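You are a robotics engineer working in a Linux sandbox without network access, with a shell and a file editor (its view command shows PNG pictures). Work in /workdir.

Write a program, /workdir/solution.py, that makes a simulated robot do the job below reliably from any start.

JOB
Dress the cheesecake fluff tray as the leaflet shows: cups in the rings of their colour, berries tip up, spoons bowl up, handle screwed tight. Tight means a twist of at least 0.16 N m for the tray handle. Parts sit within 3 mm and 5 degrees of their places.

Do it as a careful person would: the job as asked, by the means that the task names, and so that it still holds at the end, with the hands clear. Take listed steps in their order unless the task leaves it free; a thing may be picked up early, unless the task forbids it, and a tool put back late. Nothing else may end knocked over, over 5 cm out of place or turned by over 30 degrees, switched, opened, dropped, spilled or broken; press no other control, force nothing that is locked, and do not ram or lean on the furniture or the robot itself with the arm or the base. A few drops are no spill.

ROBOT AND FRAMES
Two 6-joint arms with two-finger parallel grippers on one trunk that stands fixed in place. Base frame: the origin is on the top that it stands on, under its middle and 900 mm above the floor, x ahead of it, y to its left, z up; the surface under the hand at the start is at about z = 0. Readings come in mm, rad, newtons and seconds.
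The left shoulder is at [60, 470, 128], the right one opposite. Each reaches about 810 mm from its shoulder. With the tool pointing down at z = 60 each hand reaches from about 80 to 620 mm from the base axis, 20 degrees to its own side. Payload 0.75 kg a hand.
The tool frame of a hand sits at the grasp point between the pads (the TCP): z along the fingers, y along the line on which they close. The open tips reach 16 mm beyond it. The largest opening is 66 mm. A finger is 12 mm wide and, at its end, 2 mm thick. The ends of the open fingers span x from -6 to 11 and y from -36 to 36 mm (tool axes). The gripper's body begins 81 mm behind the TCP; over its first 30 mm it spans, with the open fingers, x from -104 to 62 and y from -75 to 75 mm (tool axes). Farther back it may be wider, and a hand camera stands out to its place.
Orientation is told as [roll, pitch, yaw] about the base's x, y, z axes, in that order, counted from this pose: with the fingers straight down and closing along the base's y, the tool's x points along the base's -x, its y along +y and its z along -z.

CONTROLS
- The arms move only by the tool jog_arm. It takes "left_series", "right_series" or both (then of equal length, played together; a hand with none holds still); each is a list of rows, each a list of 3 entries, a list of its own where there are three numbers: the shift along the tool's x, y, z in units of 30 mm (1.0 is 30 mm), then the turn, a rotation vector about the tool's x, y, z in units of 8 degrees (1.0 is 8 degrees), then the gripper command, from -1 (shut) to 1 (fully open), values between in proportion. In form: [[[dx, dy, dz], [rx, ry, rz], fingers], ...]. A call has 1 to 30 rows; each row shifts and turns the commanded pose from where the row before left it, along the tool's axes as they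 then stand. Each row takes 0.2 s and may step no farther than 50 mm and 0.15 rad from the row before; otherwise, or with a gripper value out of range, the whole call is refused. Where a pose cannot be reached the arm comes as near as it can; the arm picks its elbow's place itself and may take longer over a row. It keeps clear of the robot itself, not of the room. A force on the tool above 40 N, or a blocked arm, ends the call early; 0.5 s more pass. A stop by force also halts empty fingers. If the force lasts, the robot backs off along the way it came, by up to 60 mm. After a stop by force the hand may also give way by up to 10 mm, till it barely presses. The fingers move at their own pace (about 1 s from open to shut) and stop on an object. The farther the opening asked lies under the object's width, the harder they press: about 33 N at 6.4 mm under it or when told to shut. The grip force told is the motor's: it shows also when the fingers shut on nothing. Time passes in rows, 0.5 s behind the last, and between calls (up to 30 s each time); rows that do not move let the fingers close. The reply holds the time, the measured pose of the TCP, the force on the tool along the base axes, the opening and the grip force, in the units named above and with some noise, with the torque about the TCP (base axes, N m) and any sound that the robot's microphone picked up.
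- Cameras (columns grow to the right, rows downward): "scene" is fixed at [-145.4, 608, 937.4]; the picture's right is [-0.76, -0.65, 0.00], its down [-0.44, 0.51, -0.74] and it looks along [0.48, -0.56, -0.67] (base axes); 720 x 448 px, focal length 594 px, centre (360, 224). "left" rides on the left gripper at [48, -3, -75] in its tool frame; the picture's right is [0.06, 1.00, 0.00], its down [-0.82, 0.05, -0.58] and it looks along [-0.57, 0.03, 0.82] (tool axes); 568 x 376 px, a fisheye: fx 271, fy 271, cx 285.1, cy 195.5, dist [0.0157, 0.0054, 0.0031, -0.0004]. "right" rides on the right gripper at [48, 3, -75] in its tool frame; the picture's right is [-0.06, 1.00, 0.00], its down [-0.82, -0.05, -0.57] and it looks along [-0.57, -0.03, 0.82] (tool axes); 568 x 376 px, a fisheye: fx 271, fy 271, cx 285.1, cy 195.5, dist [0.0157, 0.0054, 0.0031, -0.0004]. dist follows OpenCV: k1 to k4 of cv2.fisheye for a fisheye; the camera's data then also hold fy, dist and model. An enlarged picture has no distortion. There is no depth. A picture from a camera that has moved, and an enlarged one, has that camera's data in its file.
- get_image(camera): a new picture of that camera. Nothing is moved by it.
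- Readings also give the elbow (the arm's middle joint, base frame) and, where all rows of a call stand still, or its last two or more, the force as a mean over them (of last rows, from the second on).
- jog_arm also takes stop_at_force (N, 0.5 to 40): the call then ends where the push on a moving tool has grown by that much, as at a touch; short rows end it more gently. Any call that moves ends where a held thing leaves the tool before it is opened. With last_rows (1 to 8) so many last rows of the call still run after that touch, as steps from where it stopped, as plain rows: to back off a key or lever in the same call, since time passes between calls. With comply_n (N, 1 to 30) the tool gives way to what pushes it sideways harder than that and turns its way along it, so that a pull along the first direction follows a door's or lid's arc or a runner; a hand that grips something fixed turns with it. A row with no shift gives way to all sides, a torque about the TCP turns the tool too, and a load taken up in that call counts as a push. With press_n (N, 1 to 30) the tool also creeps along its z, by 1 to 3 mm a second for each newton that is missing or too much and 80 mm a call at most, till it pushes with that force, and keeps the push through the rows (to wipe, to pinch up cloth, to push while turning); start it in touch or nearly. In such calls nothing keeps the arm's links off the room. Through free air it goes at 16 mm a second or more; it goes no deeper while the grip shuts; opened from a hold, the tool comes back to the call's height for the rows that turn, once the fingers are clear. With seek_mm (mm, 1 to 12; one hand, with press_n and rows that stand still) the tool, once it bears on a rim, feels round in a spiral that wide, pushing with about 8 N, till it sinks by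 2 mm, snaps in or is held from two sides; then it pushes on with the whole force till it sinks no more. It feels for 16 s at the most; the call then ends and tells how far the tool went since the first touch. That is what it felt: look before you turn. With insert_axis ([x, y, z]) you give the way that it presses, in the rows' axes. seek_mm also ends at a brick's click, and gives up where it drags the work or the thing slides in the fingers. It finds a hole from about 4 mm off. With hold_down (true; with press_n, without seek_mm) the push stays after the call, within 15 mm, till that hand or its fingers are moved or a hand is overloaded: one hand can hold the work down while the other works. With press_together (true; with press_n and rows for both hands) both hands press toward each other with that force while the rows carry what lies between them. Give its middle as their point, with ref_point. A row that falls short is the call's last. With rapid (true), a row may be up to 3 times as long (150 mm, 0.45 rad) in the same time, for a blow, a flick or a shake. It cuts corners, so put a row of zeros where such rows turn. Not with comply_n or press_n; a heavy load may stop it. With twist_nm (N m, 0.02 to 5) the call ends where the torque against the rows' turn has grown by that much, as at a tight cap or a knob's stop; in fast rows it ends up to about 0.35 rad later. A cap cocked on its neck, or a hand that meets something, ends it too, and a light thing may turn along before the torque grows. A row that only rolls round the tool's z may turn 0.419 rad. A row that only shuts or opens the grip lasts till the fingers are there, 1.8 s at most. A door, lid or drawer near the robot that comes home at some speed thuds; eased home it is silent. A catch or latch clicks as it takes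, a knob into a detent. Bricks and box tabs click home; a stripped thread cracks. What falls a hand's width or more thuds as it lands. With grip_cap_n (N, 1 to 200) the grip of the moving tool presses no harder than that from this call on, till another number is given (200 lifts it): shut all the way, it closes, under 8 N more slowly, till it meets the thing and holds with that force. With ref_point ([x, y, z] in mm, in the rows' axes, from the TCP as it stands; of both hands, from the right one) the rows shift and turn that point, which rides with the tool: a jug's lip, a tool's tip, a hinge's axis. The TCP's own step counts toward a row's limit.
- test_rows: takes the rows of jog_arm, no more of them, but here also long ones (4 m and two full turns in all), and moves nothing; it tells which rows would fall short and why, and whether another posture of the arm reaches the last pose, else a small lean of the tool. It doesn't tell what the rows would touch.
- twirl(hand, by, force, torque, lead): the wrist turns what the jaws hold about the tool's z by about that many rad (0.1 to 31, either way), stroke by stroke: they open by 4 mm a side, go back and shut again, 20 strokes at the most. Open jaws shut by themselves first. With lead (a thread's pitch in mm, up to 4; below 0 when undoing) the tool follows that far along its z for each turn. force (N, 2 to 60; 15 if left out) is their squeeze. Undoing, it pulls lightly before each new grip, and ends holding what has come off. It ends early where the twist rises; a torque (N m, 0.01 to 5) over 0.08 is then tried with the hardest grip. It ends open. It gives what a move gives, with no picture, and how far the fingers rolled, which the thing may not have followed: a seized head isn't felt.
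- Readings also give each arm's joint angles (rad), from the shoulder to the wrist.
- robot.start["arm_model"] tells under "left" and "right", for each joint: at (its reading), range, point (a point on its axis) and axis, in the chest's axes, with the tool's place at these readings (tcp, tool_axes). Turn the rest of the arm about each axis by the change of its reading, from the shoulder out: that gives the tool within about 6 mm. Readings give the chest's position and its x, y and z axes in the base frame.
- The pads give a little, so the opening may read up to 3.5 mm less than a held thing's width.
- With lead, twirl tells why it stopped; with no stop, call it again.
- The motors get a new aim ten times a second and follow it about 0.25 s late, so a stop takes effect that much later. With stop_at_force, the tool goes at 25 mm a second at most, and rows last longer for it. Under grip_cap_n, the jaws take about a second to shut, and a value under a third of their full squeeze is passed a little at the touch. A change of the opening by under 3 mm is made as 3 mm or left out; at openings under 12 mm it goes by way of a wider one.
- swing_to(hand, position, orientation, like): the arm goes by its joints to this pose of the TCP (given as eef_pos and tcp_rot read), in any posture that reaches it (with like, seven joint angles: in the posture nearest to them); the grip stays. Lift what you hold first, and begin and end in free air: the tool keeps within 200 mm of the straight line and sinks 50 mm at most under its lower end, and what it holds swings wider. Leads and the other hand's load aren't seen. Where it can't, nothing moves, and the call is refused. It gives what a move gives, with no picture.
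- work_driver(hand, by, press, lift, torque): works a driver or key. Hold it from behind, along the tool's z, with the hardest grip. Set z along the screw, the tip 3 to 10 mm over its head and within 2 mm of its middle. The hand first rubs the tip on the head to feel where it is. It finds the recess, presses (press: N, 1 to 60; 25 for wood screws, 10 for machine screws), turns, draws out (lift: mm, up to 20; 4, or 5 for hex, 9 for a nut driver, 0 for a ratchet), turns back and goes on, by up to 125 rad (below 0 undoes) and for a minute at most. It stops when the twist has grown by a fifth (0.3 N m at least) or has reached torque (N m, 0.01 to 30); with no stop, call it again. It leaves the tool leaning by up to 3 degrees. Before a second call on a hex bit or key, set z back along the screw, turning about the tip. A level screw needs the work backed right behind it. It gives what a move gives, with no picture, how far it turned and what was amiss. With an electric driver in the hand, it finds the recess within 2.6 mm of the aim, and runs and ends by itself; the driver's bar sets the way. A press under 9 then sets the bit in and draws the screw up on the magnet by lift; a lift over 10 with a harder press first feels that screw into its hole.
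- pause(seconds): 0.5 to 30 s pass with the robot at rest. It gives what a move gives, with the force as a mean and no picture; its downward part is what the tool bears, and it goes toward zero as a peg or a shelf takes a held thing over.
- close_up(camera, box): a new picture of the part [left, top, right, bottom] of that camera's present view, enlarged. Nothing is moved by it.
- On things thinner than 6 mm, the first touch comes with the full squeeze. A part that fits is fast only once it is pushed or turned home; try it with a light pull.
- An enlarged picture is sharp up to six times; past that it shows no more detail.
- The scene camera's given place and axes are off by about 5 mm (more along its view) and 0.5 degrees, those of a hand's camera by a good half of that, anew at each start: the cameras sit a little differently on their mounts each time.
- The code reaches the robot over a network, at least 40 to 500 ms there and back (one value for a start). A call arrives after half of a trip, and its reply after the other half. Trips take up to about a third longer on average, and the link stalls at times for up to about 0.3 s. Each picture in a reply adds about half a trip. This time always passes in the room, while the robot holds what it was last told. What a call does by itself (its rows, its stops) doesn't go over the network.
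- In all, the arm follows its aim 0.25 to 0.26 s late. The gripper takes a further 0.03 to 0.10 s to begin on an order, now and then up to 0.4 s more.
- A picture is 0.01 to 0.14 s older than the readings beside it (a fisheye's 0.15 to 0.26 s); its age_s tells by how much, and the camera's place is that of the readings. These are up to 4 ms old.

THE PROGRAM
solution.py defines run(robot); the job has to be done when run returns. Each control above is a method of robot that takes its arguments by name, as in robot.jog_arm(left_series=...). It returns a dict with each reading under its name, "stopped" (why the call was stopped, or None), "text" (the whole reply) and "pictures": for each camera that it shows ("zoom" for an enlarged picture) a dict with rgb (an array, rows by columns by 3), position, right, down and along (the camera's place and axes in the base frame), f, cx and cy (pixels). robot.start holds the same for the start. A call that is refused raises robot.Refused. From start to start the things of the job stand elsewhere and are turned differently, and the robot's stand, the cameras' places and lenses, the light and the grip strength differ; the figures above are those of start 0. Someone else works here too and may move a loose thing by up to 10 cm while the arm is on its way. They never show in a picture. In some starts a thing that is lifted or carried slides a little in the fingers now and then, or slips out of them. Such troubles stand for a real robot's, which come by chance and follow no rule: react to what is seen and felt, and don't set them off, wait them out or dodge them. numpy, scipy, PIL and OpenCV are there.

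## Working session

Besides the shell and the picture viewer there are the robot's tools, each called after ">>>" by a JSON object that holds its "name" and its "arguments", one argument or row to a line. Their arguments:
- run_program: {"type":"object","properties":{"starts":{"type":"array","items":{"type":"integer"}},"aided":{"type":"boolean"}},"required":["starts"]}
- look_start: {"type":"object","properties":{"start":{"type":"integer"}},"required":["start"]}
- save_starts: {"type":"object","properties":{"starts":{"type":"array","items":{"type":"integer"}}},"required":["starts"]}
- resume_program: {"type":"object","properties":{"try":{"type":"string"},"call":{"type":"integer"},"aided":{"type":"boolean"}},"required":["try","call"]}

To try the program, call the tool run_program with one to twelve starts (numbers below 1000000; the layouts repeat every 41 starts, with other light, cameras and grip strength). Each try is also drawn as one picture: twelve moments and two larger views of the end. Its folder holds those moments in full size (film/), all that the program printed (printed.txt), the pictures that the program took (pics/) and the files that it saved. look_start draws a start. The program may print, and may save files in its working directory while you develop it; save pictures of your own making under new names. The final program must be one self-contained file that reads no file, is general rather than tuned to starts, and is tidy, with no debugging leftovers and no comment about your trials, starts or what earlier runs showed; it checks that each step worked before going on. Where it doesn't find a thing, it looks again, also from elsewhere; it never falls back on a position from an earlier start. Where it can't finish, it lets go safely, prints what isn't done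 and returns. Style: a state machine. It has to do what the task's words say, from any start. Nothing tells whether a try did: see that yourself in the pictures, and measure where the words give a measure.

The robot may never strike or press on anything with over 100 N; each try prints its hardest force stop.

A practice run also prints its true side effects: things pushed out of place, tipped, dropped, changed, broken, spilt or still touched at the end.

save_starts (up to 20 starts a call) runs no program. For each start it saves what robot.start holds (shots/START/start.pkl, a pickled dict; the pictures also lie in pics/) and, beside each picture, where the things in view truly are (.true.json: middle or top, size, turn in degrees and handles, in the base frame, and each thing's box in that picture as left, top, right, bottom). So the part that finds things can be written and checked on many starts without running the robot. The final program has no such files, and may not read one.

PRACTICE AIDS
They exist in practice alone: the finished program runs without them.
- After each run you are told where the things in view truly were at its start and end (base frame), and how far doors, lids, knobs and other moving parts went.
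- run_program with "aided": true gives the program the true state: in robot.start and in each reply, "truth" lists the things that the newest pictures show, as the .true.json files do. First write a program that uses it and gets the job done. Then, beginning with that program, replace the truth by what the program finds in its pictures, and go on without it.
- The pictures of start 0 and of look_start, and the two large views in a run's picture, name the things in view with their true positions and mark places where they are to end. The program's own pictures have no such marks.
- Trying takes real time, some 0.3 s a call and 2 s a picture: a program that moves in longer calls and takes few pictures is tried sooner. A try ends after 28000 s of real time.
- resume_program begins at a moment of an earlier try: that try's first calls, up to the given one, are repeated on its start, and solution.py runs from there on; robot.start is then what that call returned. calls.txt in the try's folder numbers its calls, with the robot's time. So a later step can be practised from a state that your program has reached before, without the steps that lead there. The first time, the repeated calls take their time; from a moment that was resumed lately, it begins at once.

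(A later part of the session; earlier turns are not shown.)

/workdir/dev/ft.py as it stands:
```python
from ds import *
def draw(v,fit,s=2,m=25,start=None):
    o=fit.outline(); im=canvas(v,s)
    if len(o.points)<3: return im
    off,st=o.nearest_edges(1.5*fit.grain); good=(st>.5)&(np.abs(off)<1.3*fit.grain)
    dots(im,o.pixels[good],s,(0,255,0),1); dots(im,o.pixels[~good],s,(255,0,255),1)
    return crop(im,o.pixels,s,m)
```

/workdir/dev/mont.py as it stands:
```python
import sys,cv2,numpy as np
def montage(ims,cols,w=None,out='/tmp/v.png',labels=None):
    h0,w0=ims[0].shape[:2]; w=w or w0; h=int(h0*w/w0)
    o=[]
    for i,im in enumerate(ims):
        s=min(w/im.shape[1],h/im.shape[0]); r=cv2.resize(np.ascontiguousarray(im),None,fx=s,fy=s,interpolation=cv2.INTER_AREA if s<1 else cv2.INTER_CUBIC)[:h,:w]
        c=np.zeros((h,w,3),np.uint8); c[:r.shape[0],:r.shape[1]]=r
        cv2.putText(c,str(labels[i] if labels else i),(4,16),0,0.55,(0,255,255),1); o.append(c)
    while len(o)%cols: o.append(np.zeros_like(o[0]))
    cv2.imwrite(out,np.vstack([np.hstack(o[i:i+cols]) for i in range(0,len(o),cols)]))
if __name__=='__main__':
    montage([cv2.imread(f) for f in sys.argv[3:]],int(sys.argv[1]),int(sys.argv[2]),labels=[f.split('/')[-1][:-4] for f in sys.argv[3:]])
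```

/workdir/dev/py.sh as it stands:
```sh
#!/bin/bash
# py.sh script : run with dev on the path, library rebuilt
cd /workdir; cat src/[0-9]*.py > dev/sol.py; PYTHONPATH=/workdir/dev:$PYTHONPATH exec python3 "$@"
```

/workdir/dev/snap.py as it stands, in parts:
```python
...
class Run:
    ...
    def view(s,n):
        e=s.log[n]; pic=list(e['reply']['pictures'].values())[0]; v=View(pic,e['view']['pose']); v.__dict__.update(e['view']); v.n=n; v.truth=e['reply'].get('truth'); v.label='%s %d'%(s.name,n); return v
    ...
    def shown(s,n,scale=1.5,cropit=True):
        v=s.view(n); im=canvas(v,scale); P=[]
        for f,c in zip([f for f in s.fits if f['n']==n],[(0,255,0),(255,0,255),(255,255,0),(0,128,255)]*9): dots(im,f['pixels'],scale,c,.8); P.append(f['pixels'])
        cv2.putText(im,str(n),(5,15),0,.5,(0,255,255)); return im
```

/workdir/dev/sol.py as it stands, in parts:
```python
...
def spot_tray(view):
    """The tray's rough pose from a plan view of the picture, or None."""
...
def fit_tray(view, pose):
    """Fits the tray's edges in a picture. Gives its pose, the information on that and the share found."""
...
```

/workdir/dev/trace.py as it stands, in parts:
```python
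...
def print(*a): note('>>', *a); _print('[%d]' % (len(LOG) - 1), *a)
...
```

```bash
cd /workdir && cat > dev/nt.sh <<'EOF'
#!/bin/bash
# nt.sh RUN FROM TO : compact notes
awk -v a=$2 -v b=$3 '$1>=a && $1<=b' /workdir/runs/$1*/notes.txt | grep -v "cpu\|^[0-9]* release\|^[0-9]* lower\|^[0-9]* grip\|^[0-9]* carry" | uniq -f1 | cut -c1-${4:-420} | sed 's/  */ /g' | awk '{ if ($2=="approach"||$2=="inspect"||$2=="screw"||$2=="search"||$2=="recover"||$2=="check") printf "\n%s",$0; else { n=$1; $1=""; printf " |%s%s",($2=="fit"?n:""),$0 } }' | sed 's/believed/b/g; s/\.0,/,/g; s/\.0\]/]/g; s/ fit /f/g; s/\[ /[/g; s/0\.\([0-9]\)/.\1/g; s/-0\. /0 /g; s/-0\.\]/0]/g' | uniq -f1; echo
EOF
chmod +x dev/nt.sh; dev/nt.sh 022_start4 0 125; dev/nt.sh 022_start3 170 215 | cut -c1-900 | head; cat > /tmp/a.py <<'EOF'
from snap import *
r=Run('022_start2')
ns=[n for n,e in enumerate(r.log) if 'view' in e][:2]
ims=[r.shown(n,1) for n in ns]
for n in ns:
    v=r.view(n); p=spot_tray(v); print(n,v.eye,p is not None and (p[:3,3],fit_tray(v,p)[2]))
r=Run('022_start4')
ns=[n for n,e in enumerate(r.log) if 'view' in e and 55<n<125]; print(ns)
ims+=[r.shown(n,1) for n in ns if n in (58,59,60) or n>100][:7]
montage(ims,3,520,labels=['']*9)
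EOF
dev/py.sh /tmp/a.py
```

```text
 | survey | tray [298.3 5.9 82. ] ['cocoa', 'vanilla', 'strawberry', 'cocoa', 'vanilla', 'strawberry'] cuS(285,326,0) cuV(189,318,0) cuS(292,221,0) cuV(381,333,0) cuC(438,322,0) cuC(389,227,0) be(340,-316,0) be(270,-197,0) be(331,-193,0) be(278,-320,0) be(274,-259,0) be(335,-255,0) ha(217,-345,0) sp(427,-239,0) sp(432,-307,1) sp(429,-273,1) sp(434,-341,3) sp(424,-204,1) sp(421,-171,0)
55 approach cup [189.7 318.4 63.9] @141 |58f1 .57/1.00 [2.8 -.3 -1.6 .6 .3 0 ] | b [192.5 318.1 95.6] true None | width 55.2 22.3 tilt 32.74 |64f1 .60/1.00 [-.9 1.4 2.1 .8 .2 0. ] |64f7 .79/.29 [-.4 .4 .5 .1 0. 0. ] |66f1 .57/1.00 [.2 -.1 -.2 .2 -.1 0. ] |66f7 .84/.28 [-.2 .7 .3 0. 0 0. ] | miss [.2 -.8 .3 .3 .2 -.2] [.2, -2.8, 6.7]
73 check  |74f7 .76/.31 [0. .3 .4 -.1 0. .1] |74f1 .61/.90 [1.2 -1. -.9 .5 -.3 0 ] | b [304. -73.9 106.3] true None
74 approach cup [285. 326.1 63.7] @191 |76f1 .60/1.00 [2. 0. -.3 .4 -.1 0. ] | b [287. 326.1 96.8] true None | width 54.5 22.7 tilt 32.91 |81f1 .59/.99 [-.5 .7 1.3 .3 0 0. ] |81f8 .63/.28 [-.4 .7 .4 .2 .1 .3] |83f1 .61/.99 [0. 0 0 0 -.1 0. ] |83f8 .66/.26 [-.3 .5 .4 .1 0 .2] | miss [.2 -1.8 .9 -.2 -.1 -.4] [-2.6, 4, 5.4]
89 check  |90f8 .62/.33 [-.4 .3 .6 .2 -.1 .2] |90f1 .62/.90 [1.5 -1.9 -.6 -.2 -.4 0. ] | b [37.3 -29.1 106.3] true None
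90 approach cup [389.3 227.3 64.1] @227 |92f1 .60/1.00 [0 .5 1.3 -.2 -.6 0 ] | b [389.3 227.8 98.7] true None | width 54.5 23.0 tilt 32.6 |97f1 .58/.99 [-.2 .2 -.9 .5 0. 0 ] |97f8 .73/.20 [-.2 .1 0 0. .3 .1] |99f1 .56/.99 [-.1 0. .1 -.1 -.1 0 ] |99f8 .72/.23 [-.6 .4 -.6 -.3 0 0. ] | miss [.2 -.4 1. .5 .2 -.1] [.1, -1.8, 8.7]
103 check  |104f8 .73/.27 [-.1 .3 0. .1 .2 .1] |104f1 .54/.90 [.7 -.7 -.8 .4 -.3 0. ] | b [232. -38.9 106.3] true None
104 approach cup [438.7 322.7 63.5] @260 |106f1 .20/.64 [-3.7 3.5 -2.4 -.2 .1 0 ] | >> The cup is not where it was. | b [438.7 322.7 96.8] true ([430, 310, 98], -90, 0)
106 search [438.7 322.7 63.5]  | b [438.7 322.7 96.8] true ([430, 310, 98], -90, 0)
112 approach cup [292.7 221.4 63.9] @278 |114f1 .60/1.00 [1.3 -1. -.8 .2 0 0. ] | b [294. 22.4 96.5] true None | width 55.2 22.8 tilt 32.61 |121f1 .64/1.00 [-.6 .6 1.2 .4 .1 0. ] |121f8 .71/.50 [-.3 .2 -.2 0. .2 .1] |125f1 .64/1.00 [0 .1 .1 0 -.1 0. ] |125f8 .75/.49 [-.2 1.4 -1.1 .2 0. 0. ]

 | miss [.7 -1. .5 -.1 -.4 0 ] [1.3, .4, 8.2]
178 check  |179f9 .64/.63 [-.3 .4 .1 .3 -.1 .2] |179f1 .57/.90 [1. -2. -.1 -.7 .2 0. ] | b [315.1 72.9 106.3] true ([325, 69, 107], -140, 0)
179 approach spoon [433.5 -36.2 63.8] @394 |183f2 .52/1.00 [-.5 2.1 .7 .2 .2 0 ] | b [433. -358.1 115.9] true ([435, -364, 116], -90, 2) | width 1.4 32.8 tilt 48.22 |192f1 .64/.80 [.1 0 -.3 0 -.1 0. ] |192f9 .46/.00 [-.7 -.4 .3 -.2 0. -.1] |194f1 .68/.80 [0 0 .6 0 -.2 0 ] |194f9 .53/.00 [-.5 -.8 1.2 -.4 .1 0. ] | >> In lower: the spoon does not go into its seat.
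197 recover  |200f1 .67/.81 [0 -.1 .4 0 0 0. ] |200f9 .46/.00 [-.6 -.2 1.1 -.2 .1 -.2] |202f1 .65/.79 [0. 0. .4 0. -.1 0. ] |202f9 .52/.00 [-.7 -.5 1.2 -.4 .1 .1] | >> In lower: the spoon does not go into its seat.
208 recover  |211f1 .67/.82 [0. 0. .8 0. .4 0. ] |211f9 .50/.00 [-1.2 -.2 1.1 -.2 .3 .1] |214f1 .67/.81 [0. .1 -.4 0. 0. 0 ] |214f9 .54/.00 [-.4 -1. 1.5 -.3 .3 0. ]

3 [ 283.1 -217.6  385.3] False
5 [ 283.8 -347.8  382.8] False
[58, 64, 66, 74, 76, 81, 83, 90, 92, 97, 99, 104, 106, 108, 110, 112, 114, 121]
```

View /tmp/v.png

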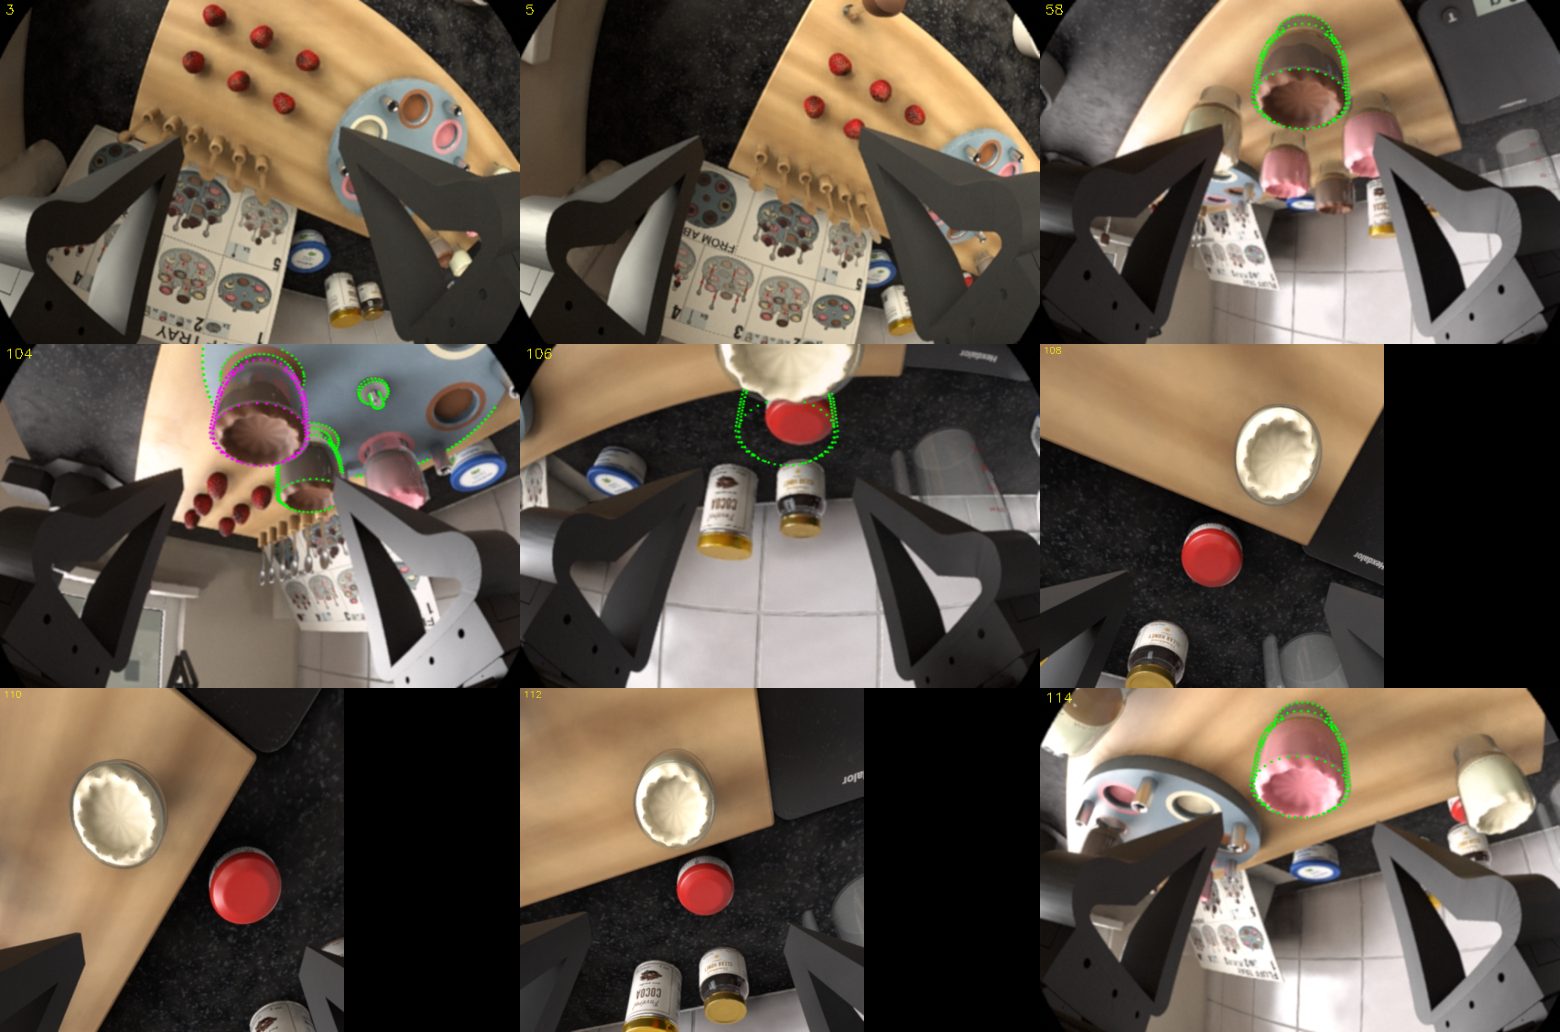

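```bash
cd /workdir && wc -l src/*.py dev/*.py dev/*.sh && cat src/10_geometry.py src/20_view.py src/30_arm.py
```

```text
   120 src/10_geometry.py
   133 src/20_view.py
   309 src/30_arm.py
   104 src/40_tray.py
   285 src/45_shapes.py
   147 src/50_room.py
   220 src/60_parts.py
   512 src/70_job.py
    12 dev/a1.py
     6 dev/a2.py
    29 dev/a3.py
    24 dev/a4.py
     6 dev/a5.py
    10 dev/a6.py
    25 dev/a7.py
    42 dev/a8.py
    12 dev/a9.py
    39 dev/base.py
    43 dev/cal.py
    33 dev/cam.py
    22 dev/ds.py
    16 dev/e1.py
    24 dev/e2.py
    40 dev/e3.py
     4 dev/ed.py
    13 dev/f1.py
    28 dev/f2.py
     7 dev/ft.py
    24 dev/kin.py
    11 dev/kv.py
    10 dev/lv.py
     6 dev/mkds.py
    12 dev/mont.py
   175 dev/o1.py
   214 dev/o2.py
    65 dev/pnp.py
     9 dev/r4.py
     9 dev/r5.py
    27 dev/replay0.py
    25 dev/rz.py
   810 dev/s009.py
    20 dev/sl.py
    38 dev/snap.py
  1830 dev/sol.py
    14 dev/sp.py
    21 dev/t1.py
    11 dev/t2.py
    35 dev/tap.py
    14 dev/tl.py
    76 dev/trace.py
    76 dev/x1.py
    11 dev/x2.py
    99 dev/x3.py
    94 dev/x3b.py
    42 dev/x4.py
    18 dev/x5.py
    23 dev/x6.py
    39 dev/x7.py
    16 dev/x8.py
     3 dev/build.sh
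     2 dev/mk.sh
     3 dev/nt.sh
     3 dev/py.sh
  6150 total
from copy import copy
from itertools import islice, product

import cv2
import numpy as np
from scipy.ndimage import gaussian_filter1d
from scipy.optimize import linear_sum_assignment
from scipy.spatial.distance import cdist
from scipy.spatial.transform import Rotation

UP = np.array([0.0, 0.0, 1.0])
HAND_DOWN = np.diag([-1.0, 1.0, -1.0])


class Trouble(Exception):
    """A step did not work and cannot be put right where it stands."""


# ---------------------------------------------------------------- geometry

def rot(vector):
    return cv2.Rodrigues(np.asarray(vector, float))[0]


def rotvec(matrix):
    return Rotation.from_matrix(matrix).as_rotvec()


def frame(position, rotation=None):
    pose = np.eye(4)
    pose[:3, 3] = position
    if rotation is not None:
        pose[:3, :3] = rotation
    return pose


def invert(pose):
    return frame(-pose[:3, :3].T @ pose[:3, 3], pose[:3, :3].T)


def apply(pose, points):
    return np.asarray(points, float) @ pose[:3, :3].T + pose[:3, 3]


def nudge(pose, twist):
    """The pose shifted by twist[:3] and turned about its own origin by twist[3:]."""
    return frame(pose[:3, 3] + twist[:3], rot(twist[3:]) @ pose[:3, :3])


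def shifted(pose, by):
    return frame(pose[:3, 3] + by, pose[:3, :3])


def difference(pose, origin):
    """The twist that nudges origin into pose."""
    return np.r_[pose[:3, 3] - origin[:3, 3], rotvec(pose[:3, :3] @ origin[:3, :3].T)]


def unit(vectors):
    return vectors / (np.linalg.norm(vectors, axis=-1, keepdims=True) + 1e-12)


def heading(angle):
    return np.stack([np.cos(angle), np.sin(angle), np.zeros_like(angle)], -1)


def bearing(vector):
    return np.arctan2(vector[1], vector[0])


def wrap(angle):
    return (angle + np.pi) % (2 * np.pi) - np.pi


def span(a, b):
    """Distance in plan."""
    return float(np.hypot(a[0] - b[0], a[1] - b[1]))


def around(count):
    return heading(np.arange(count) * 2 * np.pi / count)


def lean(pose):
    """The angle between a pose's z axis and the vertical."""
    return float(np.arccos(np.clip(pose[2, 2], -1, 1)))


def upright(pose):
    """The pose with its lean taken out."""
    return frame(pose[:3, 3], rot(unit(np.cross(pose[:3, 2], UP)) * lean(pose)) @ pose[:3, :3])


def spun(pose, angle):
    """The pose turned about its own z axis."""
    return pose @ frame([0, 0, 0], rot(UP * angle))


def hand_rotation(azimuth, tilt):
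    """Fingers leaning by tilt from straight down toward azimuth, closing level."""
    return rot(UP * azimuth) @ rot([0.0, -tilt, 0.0]) @ HAND_DOWN


def facing(tool):
    """The level way in which a hand leans."""
    return unit(np.cross(tool[:3, 1], UP))


def orthonormal(columns):
    u, _, vt = np.linalg.svd(np.array(columns, float).T)
    return u @ vt


def lever(offset):
    """Maps a twist about a point to the same twist about a point offset from it."""
    matrix = np.eye(6)
    matrix[:3, 3:] = np.cross(np.eye(3), offset).T
    return matrix


# ---------------------------------------------------------------- pictures

def camera_frame(picture):
    return frame(picture["position"], orthonormal([picture["right"], picture["down"], picture["along"]]))


class View:
    """A picture together with the pose of the camera that took it."""

    def __init__(self, picture, pose):
        self.rgb = np.asarray(picture["rgb"], np.float32)
        self.pose = pose
        self.focal = picture["f"]
        self.centre = np.array([picture["cx"], picture["cy"]]) - 0.5
        self.fisheye = np.array(picture["dist"]) if picture.get("model") == "fisheye" else None
        self.size = np.array(self.rgb.shape[1::-1])
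        self.fields = {}

    @property
    def eye(self):
        return self.pose[:3, 3]

    def moved(self, by):
        """The same picture, with its camera and hand moved."""
        view = copy(self)
        view.pose, view.hand = by @ self.pose, by @ self.hand
        return view

    def _stretch(self, angle):
        return 1 + np.polyval(np.r_[self.fisheye[::-1], 0.0], angle ** 2)

    def project(self, points):
        local = (np.asarray(points, float) - self.eye) @ self.pose[:3, :3]
        if self.fisheye is None:
            return local[..., :2] / np.maximum(local[..., 2:], 1e-3) * self.focal + self.centre
        radius = np.hypot(local[..., 0], local[..., 1]) + 1e-9
        angle = np.minimum(np.arctan2(radius, local[..., 2]), 1.8)
        return local[..., :2] * (angle * self._stretch(angle) / radius * self.focal)[..., None] + self.centre

    def ray(self, pixels):
        flat = (np.asarray(pixels, float) - self.centre) / self.focal
        radius = np.linalg.norm(flat, axis=-1, keepdims=True) + 1e-9
        angle = np.arctan(radius)
        if self.fisheye is not None:
            for _ in range(6):
                angle = radius / self._stretch(angle)
        return np.concatenate([flat * np.sin(angle) / radius, np.cos(angle)], -1) @ self.pose[:3, :3].T

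    def hit(self, pixels, height):
        ray = self.ray(pixels)
        return self.eye + ray * ((height - self.eye[2]) / np.minimum(ray[..., 2:], -1e-3))

    def contains(self, pixels, margin=4):
        inside = np.all((pixels >= margin) & (pixels <= self.size - 1 - margin), -1)
        if self.fisheye is not None:
            inside &= np.linalg.norm(pixels - self.centre, axis=-1) < 1.06 * self.focal
        return inside

    def colours(self, pixels, image=None):
        image = self.rgb if image is None else image
        grid = np.asarray(pixels, np.float32).reshape(-1, pixels.shape[-2], 2)
        values = cv2.remap(image, grid, None, cv2.INTER_LINEAR, borderMode=cv2.BORDER_REPLICATE)
        return values.reshape(pixels.shape[:-1] + image.shape[2:])

    def scale(self, point):
        """Pixels per millimetre at a point."""
        return self.focal / np.linalg.norm(point - self.eye)


class Profiles:
    """The colours of a picture along short lines across a model's curves."""

    STEP = 0.5
    PAD = 8

    def __init__(self, view, points, tangents, outward, reach):
        self.points = points
        self.origin = view.project(points)
        along = unit(view.project(points + 0.1 * tangents) - self.origin)
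        self.normal = np.stack([along[:, 1], -along[:, 0]], 1)
        side = np.sum((view.project(points + 0.1 * outward) - self.origin) * self.normal, 1)
        self.normal *= np.where(side < 0, -1.0, 1.0)[:, None]
        steps = int(np.ceil(reach / self.STEP)) + self.PAD
        self.offsets = np.arange(-steps, steps + 1) * self.STEP
        line = self.origin[:, None] + self.offsets[:, None] * self.normal[:, None]
        self.rgb = sum(view.colours(line + k * along[:, None]) for k in (-1, 0, 1)) / 3
        self.in_view = view.contains(self.origin, 6)
        self.taper = np.exp(-0.3 * (self.offsets / reach) ** 2)
        self.taper[:self.PAD] = self.taper[-self.PAD:] = 0

    def slope(self, values):
        """How much the values rise outward across an edge."""
        return gaussian_filter1d(values, 2, axis=1, order=1) * 5

    def best(self, strength):
        """The strongest edge of each line: its pixel, its strength, the colours inside and outside."""
        rows = np.arange(len(strength))
        index = np.clip((strength * self.taper).argmax(1), self.PAD, len(self.offsets) - 1 - self.PAD)
        near = self.rgb[rows[:, None], index[:, None] + np.arange(-5, 6)]
        inside, outside = near[:, 0], near[:, -1]
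        step = outside - inside
        share = np.einsum("nkc,nc->nk", near - inside[:, None], step) / (np.sum(step ** 2, 1)[:, None] + 1e-6)
        shift = np.clip(5.5 - np.clip(share, -0.3, 1.3).sum(1), -2.5, 2.5) * self.STEP
        pixels = self.origin + (self.offsets[index] + shift)[:, None] * self.normal
        return pixels, strength[rows, index], inside, outside


def align(view, pose, points, pixels, normals, spread, prior):
    """Moves a rigid model, about the origin of pose, till its points fall on the edges found for them.

    prior holds the expected size of each part of the twist. Gives the new pose, the
    misfit of each point in pixels and the information matrix of the twist.
    """
    local = apply(invert(pose), points)
    start, stiffness = pose, np.diag(1 / np.asarray(prior, float) ** 2)
    for _ in range(8):
        world = apply(pose, local)
        seen = view.project(world)
        misfit = np.sum((pixels - seen) * normals, 1)
        gradient = np.stack([np.sum((view.project(world + 0.01 * axis) - seen) * normals, 1) / 0.01
                             for axis in np.eye(3)], 1)
        jacobian = np.hstack([gradient, np.cross(world - pose[:3, 3], gradient)])
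        weighted = jacobian.T / (spread ** 2 + misfit ** 2)
        information = weighted @ jacobian
        pull = weighted @ misfit - stiffness @ difference(pose, start)
        pose = nudge(pose, np.linalg.solve(information + stiffness, pull))
    return pose, misfit, information


def warmth(rgb):
    return np.log((rgb[..., 0] + 12) / (rgb[..., 2] + 12))


# ---------------------------------------------------------------- the arms

PINCH = np.array([3.7, 0.0, 13.0])     # where the fingertips bear on a thing, tool frame
FULL_OPENING = 65.9
WRIST_TO_TCP = 200.0


class Chain:
    """An arm as its motors see it, and the errors by which the real arm differs from that."""

    # joint zeros, base shift and turn, camera shift and turn, bending under the hand's weight
    EXPECTED = np.r_[0.02, 0.01, 0.015, 0.05, 0.04, 0.04, 15, 15, 8, 0.008, 0.008, 0.1,
                     2.5, 2.5, 2.5, 0.005, 0.005, 0.005, 1e-6, 0.002, 0.003, 0.006, 0.006, 1e-6]

    def __init__(self, start, side):
        model = start["arm_model"][side]
        self.driven = [i for i, axis in enumerate(model["axis"]) if np.any(axis)]
        chest = np.array(start[side + "_eef_pos"]) - model["tcp"]
        self.rest = np.array(model["at"])[self.driven]
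        self.limits = np.array(model["range"])[self.driven]
        self.points = np.array(model["point"])[self.driven] + chest
        self.axes = unit(np.array(model["axis"])[self.driven])
        self.tool = frame(model["tcp"] + chest, orthonormal(model["tool_axes"]))
        self.mount = invert(read_pose(start, side)) @ camera_frame(start["pictures"][side])
        self.length = np.linalg.norm(np.diff(self.points[[1, 2, 4]], axis=0), axis=1).sum()
        self.errors = np.zeros(len(self.EXPECTED))

    def nominal(self, angles):
        """Tool pose, Jacobian and joint places for these joint angles."""
        pose, axes, points = np.eye(4), np.empty((6, 3)), np.empty((6, 3))
        for i in range(6):
            axes[i], points[i] = pose[:3, :3] @ self.axes[i], apply(pose, self.points[i])
            turn = rot(self.axes[i] * (angles[i] - self.rest[i]))
            pose = pose @ frame(self.points[i] - turn @ self.points[i], turn)
        pose = pose @ self.tool
        return pose, np.vstack([np.cross(axes, pose[:3, 3] - points).T, axes.T]), points

    def weight_torques(self, angles):
        pose, jacobian, _ = self.nominal(angles)
        return -0.01 * (lever(-125 * pose[:3, 2]) @ jacobian)[2]

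    def real(self, angles):
        """As nominal, for the arm with its errors."""
        bent = angles + self.errors[:6] + self.errors[18:] * self.weight_torques(angles)
        pose, jacobian, points = self.nominal(bent)
        base = nudge(frame(self.points[1]), self.errors[6:12]) @ frame(-self.points[1])
        return base @ pose, np.kron(np.eye(2), base[:3, :3]) @ jacobian, apply(base, points)

    @property
    def shoulder(self):
        return self.points[1] + self.errors[6:9]

    def strain(self, pose):
        """How far the arm has to stretch for a tool pose; 1 is as far as it can."""
        return np.linalg.norm(apply(pose, [0, 0, -WRIST_TO_TCP]) - self.shoulder) / (self.length - 6)

    def real_mount(self):
        return nudge(self.mount, self.errors[12:18])

    def solve(self, target, angles, model):
        """The joint angles near these at which the model has the target pose, or None."""
        for _ in range(40):
            pose, jacobian, _ = model(angles)
            step = np.linalg.solve(jacobian, difference(target, pose))
            largest = np.abs(step).max()
            angles = angles + step * min(1.0, 0.25 / (largest + 1e-12))
            if largest < 2e-4:
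                return angles
        return None

    def calibrate(self, sightings, fingers):
        """Fits the errors to camera poses seen at known joint angles and to the camera's pose on the tool.

        Gives how far each sighting lies from the fit, in its own standard deviations.
        """
        trust = np.ones(len(sightings))
        for _ in range(6):
            normal = np.diag(1 / self.EXPECTED ** 2)
            pull = -normal @ self.errors
            misfits = []
            for (angles, seen, information), share in zip(sightings, trust):
                tool, jacobian, _ = self.real(angles)
                camera = tool @ self.real_mount()
                joints = lever(camera[:3, 3] - tool[:3, 3]) @ jacobian
                effect = np.hstack([joints, lever(camera[:3, 3] - self.shoulder), np.kron(np.eye(2), tool[:3, :3]),
                                    joints * self.weight_torques(angles)])
                misfit = difference(seen, camera)
                misfits.append(np.sqrt(misfit @ information @ misfit / 6))
                normal = normal + share * effect.T @ information @ effect
                pull = pull + share * effect.T @ information @ misfit
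            if fingers is not None:
                normal[12:18, 12:18] += fingers[1]
                pull[12:18] += fingers[1] @ difference(fingers[0], self.real_mount())
            self.errors = self.errors + np.linalg.solve(normal, pull)
            misfits = np.array(misfits)
            trust = 1 / (1 + (misfits / max(3.0, 2 * np.median(misfits))) ** 2)
        return misfits


def read_pose(reply, side):
    rotation = Rotation.from_euler("xyz", reply[side + "_tcp_rot"]).as_matrix() @ HAND_DOWN
    return frame(reply[side + "_eef_pos"], rotation)


class Friction:
    """How far each joint trails its command, learnt from the moves made.

    The state holds, six values each: the offset of the commanded pose, the dead bands, their
    growth with the load, the sag under the load, and a part that drifts as the joints turn.
    """

    OFFSET = np.r_[4.0, 4.0, 4.0, 0.01, 0.01, 0.01]

    def __init__(self, chain):
        self.chain, self.origin = chain, chain.tool[:3, 3]
        self.state = np.r_[np.zeros(6), 0.0027, 0.005, 0.009, 0.003, 0.004, 0.003, 0, 0.003, 0, 0, 0, 0,
                           0, -0.005, -0.003, 0, 0, 0, np.zeros(6)]
        self.doubt = np.diag(np.r_[self.OFFSET, 0.3 * self.state[6:12], 0, 0.001, 0, 0, 0, 0,
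                                   0, 0.003, 0.002, 0.003, 0.003, 0, np.full(6, 0.002)] ** 2)

    def _terms(self, angles, side):
        pose, jacobian, _ = self.chain.nominal(angles)
        load = self.chain.weight_torques(angles)
        return np.hstack([np.linalg.solve(jacobian, lever(pose[:3, 3] - self.origin)), np.diag(side),
                          np.diag(side * np.abs(load)), np.diag(load), np.eye(6)])

    def lag(self, angles, side):
        return self._terms(angles, side) @ self.state

    def side(self, angles, lag):
        """Where in its dead band each joint lies, from -1 to 1."""
        middle = self.lag(angles, np.zeros(6))
        return np.clip((lag - middle) / (self.lag(angles, np.ones(6)) - middle), -1, 1)

    def forget_offset(self, origin):
        self.origin = origin
        self.state[:6] = self.doubt[:6] = self.doubt[:, :6] = 0
        self.doubt[:6, :6] = np.diag(self.OFFSET ** 2)

    def learn(self, angles, lag, side, travel):
        keep = np.r_[np.ones(24), np.full(6, np.exp(-0.02 - 3 * np.abs(travel).max()))]
        self.state *= keep
        self.doubt = self.doubt * np.outer(keep, keep) + np.diag(1 - keep ** 2) * 0.003 ** 2
        for row, seen, way, far in zip(self._terms(angles, side), lag, side, travel):
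            if abs(way) > 0.99 and abs(far) > 0.0015:
                surprise = seen - row @ self.state
                noise = 0.0025 ** 2 + 0.15 * surprise ** 2
                gain = self.doubt @ row / (row @ self.doubt @ row + noise)
                self.state += gain * surprise
                self.doubt -= np.outer(gain, row @ self.doubt)
        self.state[6:18] = np.maximum(self.state[6:18], np.r_[np.full(6, 0.001), np.zeros(6)])


class Arm:
    """Moves one hand to real poses and takes its pictures."""

    def __init__(self, robot, side):
        self.robot, self.side = robot, side
        self.chain = Chain(robot.start, side)
        self.friction = Friction(self.chain)
        self.lens = View(robot.start["pictures"][side], np.eye(4))
        self.sign = 1 if side == "left" else -1
        self.grip = 1.0
        self.angles = self.chain.rest
        self.read(robot.start)
        self.command = self.angles.copy()

    def read(self, reply):
        self.reply = reply
        rough = np.array(reply[self.side + "_joint angles"])[self.chain.driven]
        self._locate(read_pose(reply, self.side), rough)
        self.opening = reply[self.side + "_width"]

    def _locate(self, pose, rough):
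        exact = self.chain.solve(pose, rough, self.chain.nominal)
        self.angles = exact if exact is not None and np.abs(exact - rough).max() < 0.05 else rough

    @property
    def pose(self):
        return self.chain.real(self.angles)[0]

    def _view(self, picture):
        self._locate(camera_frame(picture) @ invert(self.chain.mount), self.angles)
        view = View(picture, self.pose @ self.chain.real_mount())
        view.arm, view.angles, view.hand, view.opening = self, self.angles, self.pose, self.opening
        return view

    def look(self):
        return self._view(self.robot.get_image(camera=self.side)["pictures"][self.side])

    def look_at(self, points, margin=12):
        """An enlarged picture of what lies round these points."""
        self.lens.pose = self.pose @ self.chain.real_mount()
        pixels = self.lens.project(np.atleast_2d(points))
        half = np.clip(np.ptp(pixels, axis=0).max() / 2 + margin, 45, self.lens.size.min() / 2 - 1)
        middle = np.clip((pixels.min(0) + pixels.max(0)) / 2, half, self.lens.size - half)
        box = [int(v) for v in np.r_[middle - half, middle + half]]
        return self._view(self.robot.close_up(camera=self.side, box=box)["pictures"]["zoom"])

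    def trace(self, poses, stride=25.0, angles=None):
        """Joint angles along straight lines through the poses, easing off at the end; None if out of reach."""
        angles = self.angles if angles is None else angles
        here, path = self.chain.real(angles)[0], []
        for goal in poses:
            change = difference(goal, here)
            length = max(np.linalg.norm(change[:3]), 250 * np.linalg.norm(change[3:]), 1e-6)
            marks = list(np.linspace(0, 1, int(np.ceil(length / stride)) + 1)[1:])
            if goal is poses[-1] and length / len(marks) > 6:
                marks.insert(-1, 1 - 0.3 / len(marks))
            for mark in marks:
                angles = self.chain.solve(nudge(here, change * mark), angles, self.chain.real)
                if angles is None or not self.within_limits(angles):
                    return None
                path.append(angles)
            here = goal
        return path

    def within_limits(self, angles):
        low, high = self.chain.limits.T
        points = self.chain.nominal(angles)[2]
        bend = np.cross(points[2] - points[1], points[4] - points[2]) @ np.cross(UP, points[4] - points[1])
        stretch = np.linalg.norm(points[4] - points[1])
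        return np.all((angles > low + 0.04) & (angles < high - 0.04)) and bend > 0 and stretch < self.chain.length - 3

    def reach(self, *poses):
        """Joint angles at each of these poses when the arm comes from its usual posture; None if out of reach."""
        if any(self.chain.strain(pose) > 0.99 for pose in poses):
            return None
        angles, postures = self.chain.rest.copy(), []
        angles[0] = bearing(apply(poses[0], [0, 0, -WRIST_TO_TCP]) - self.chain.shoulder)
        angles[5] = 0.0
        for pose in poses:
            path = self.trace([pose], 70.0, angles)
            if path is None:
                return None
            angles = path[-1]
            postures.append(angles)
        return postures

    def _rows(self, commands):
        """Rows for jog_arm, and the joint command that each ends at."""
        rows, ends, last = [], [], self.command
        for command in commands:
            here = self.chain.nominal(last)[0]
            change = difference(self.chain.nominal(command)[0], here)
            parts = int(max(np.linalg.norm(change[:3]) / 45, np.linalg.norm(change[3:]) / 0.135)) + 1
            for part in range(1, parts + 1):
                ends.append(last + (command - last) * part / parts)
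                there = self.chain.nominal(ends[-1])[0]
                step = invert(here) @ there
                rows.append([(step[:3, 3] / 30).tolist(), (np.degrees(rotvec(step[:3, :3])) / 8).tolist(), self.grip])
                here = there
            last = command
        return rows, ends

    def _jog(self, rows, **options):
        self.read(self.robot.jog_arm(**{self.side + "_series": rows}, **options))
        if self.reply["stopped"]:
            self.command = self.angles.copy()
            self.friction.forget_offset(self.pose[:3, 3])
            raise Trouble("the %s arm was %s" % (self.side, self.reply["stopped"]))

    def move(self, *poses, stride=25.0, free=True):
        """Moves through the poses with each joint's lag added; free tells that nothing is touched on the way."""
        path = self.trace(poses, stride)
        if path is None:
            raise Trouble("the %s arm cannot reach a pose it needs" % self.side)
        previous = turned = self.angles
        side = self.friction.side(previous, self.command - previous)
        commands = []
        for angles in path:
            step = angles - previous
            turned = np.where(step * side < 0, previous, turned)
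            side = np.clip(side + step / 0.0006, -1, 1)
            commands.append(angles + self.friction.lag(angles, side))
            previous = angles
        rows, ends = self._rows(commands + commands[-1:])
        for first in range(0, len(rows), 30):
            self._jog(rows[first:first + 30])
            self.command = ends[min(first + 30, len(rows)) - 1]
        if free:
            self.friction.learn(self.angles, self.command - self.angles, side, previous - turned)

    def miss(self, target, point=PINCH):
        """How far a point of the tool frame lies from where the target pose would put it."""
        return apply(self.pose, point) - apply(target, point)

    def aimed(self, target, point=PINCH):
        """The pose that puts a point of the tool frame where the target does, and leaves a slight lean as it is."""
        turn = difference(self.pose, target)[3:]
        rotation = rot(turn * min(1.0, 0.012 / (np.linalg.norm(turn) + 1e-9))) @ target[:3, :3]
        return frame(apply(target, point) - rotation @ point, rotation)

    def settle(self, target, point=PINCH, within=(0.7, 0.7, 1.5), tries=6, free=True):
        """Corrects in small steps till the point of the tool frame is where the target pose puts it."""
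        for attempt in range(tries):
            if np.linalg.norm(self.miss(target, point) / within) < 1 + 0.12 * attempt:
                break
            self.move(self.aimed(target, point), free=free)

    def set_opening(self, opening, force=200):
        self.grip = float(np.clip(2 * opening / FULL_OPENING - 1, -1, 1))
        self._jog([[[0, 0, 0], [0, 0, 0], self.grip]] * 3, grip_cap_n=force)

    def twist(self):
        """The torque that resists a clockwise turn of the hand about its fingers."""
        return float(-np.array(self.reply[self.side + "_wrist_torque"]) @ self.pose[:3, 2])
```

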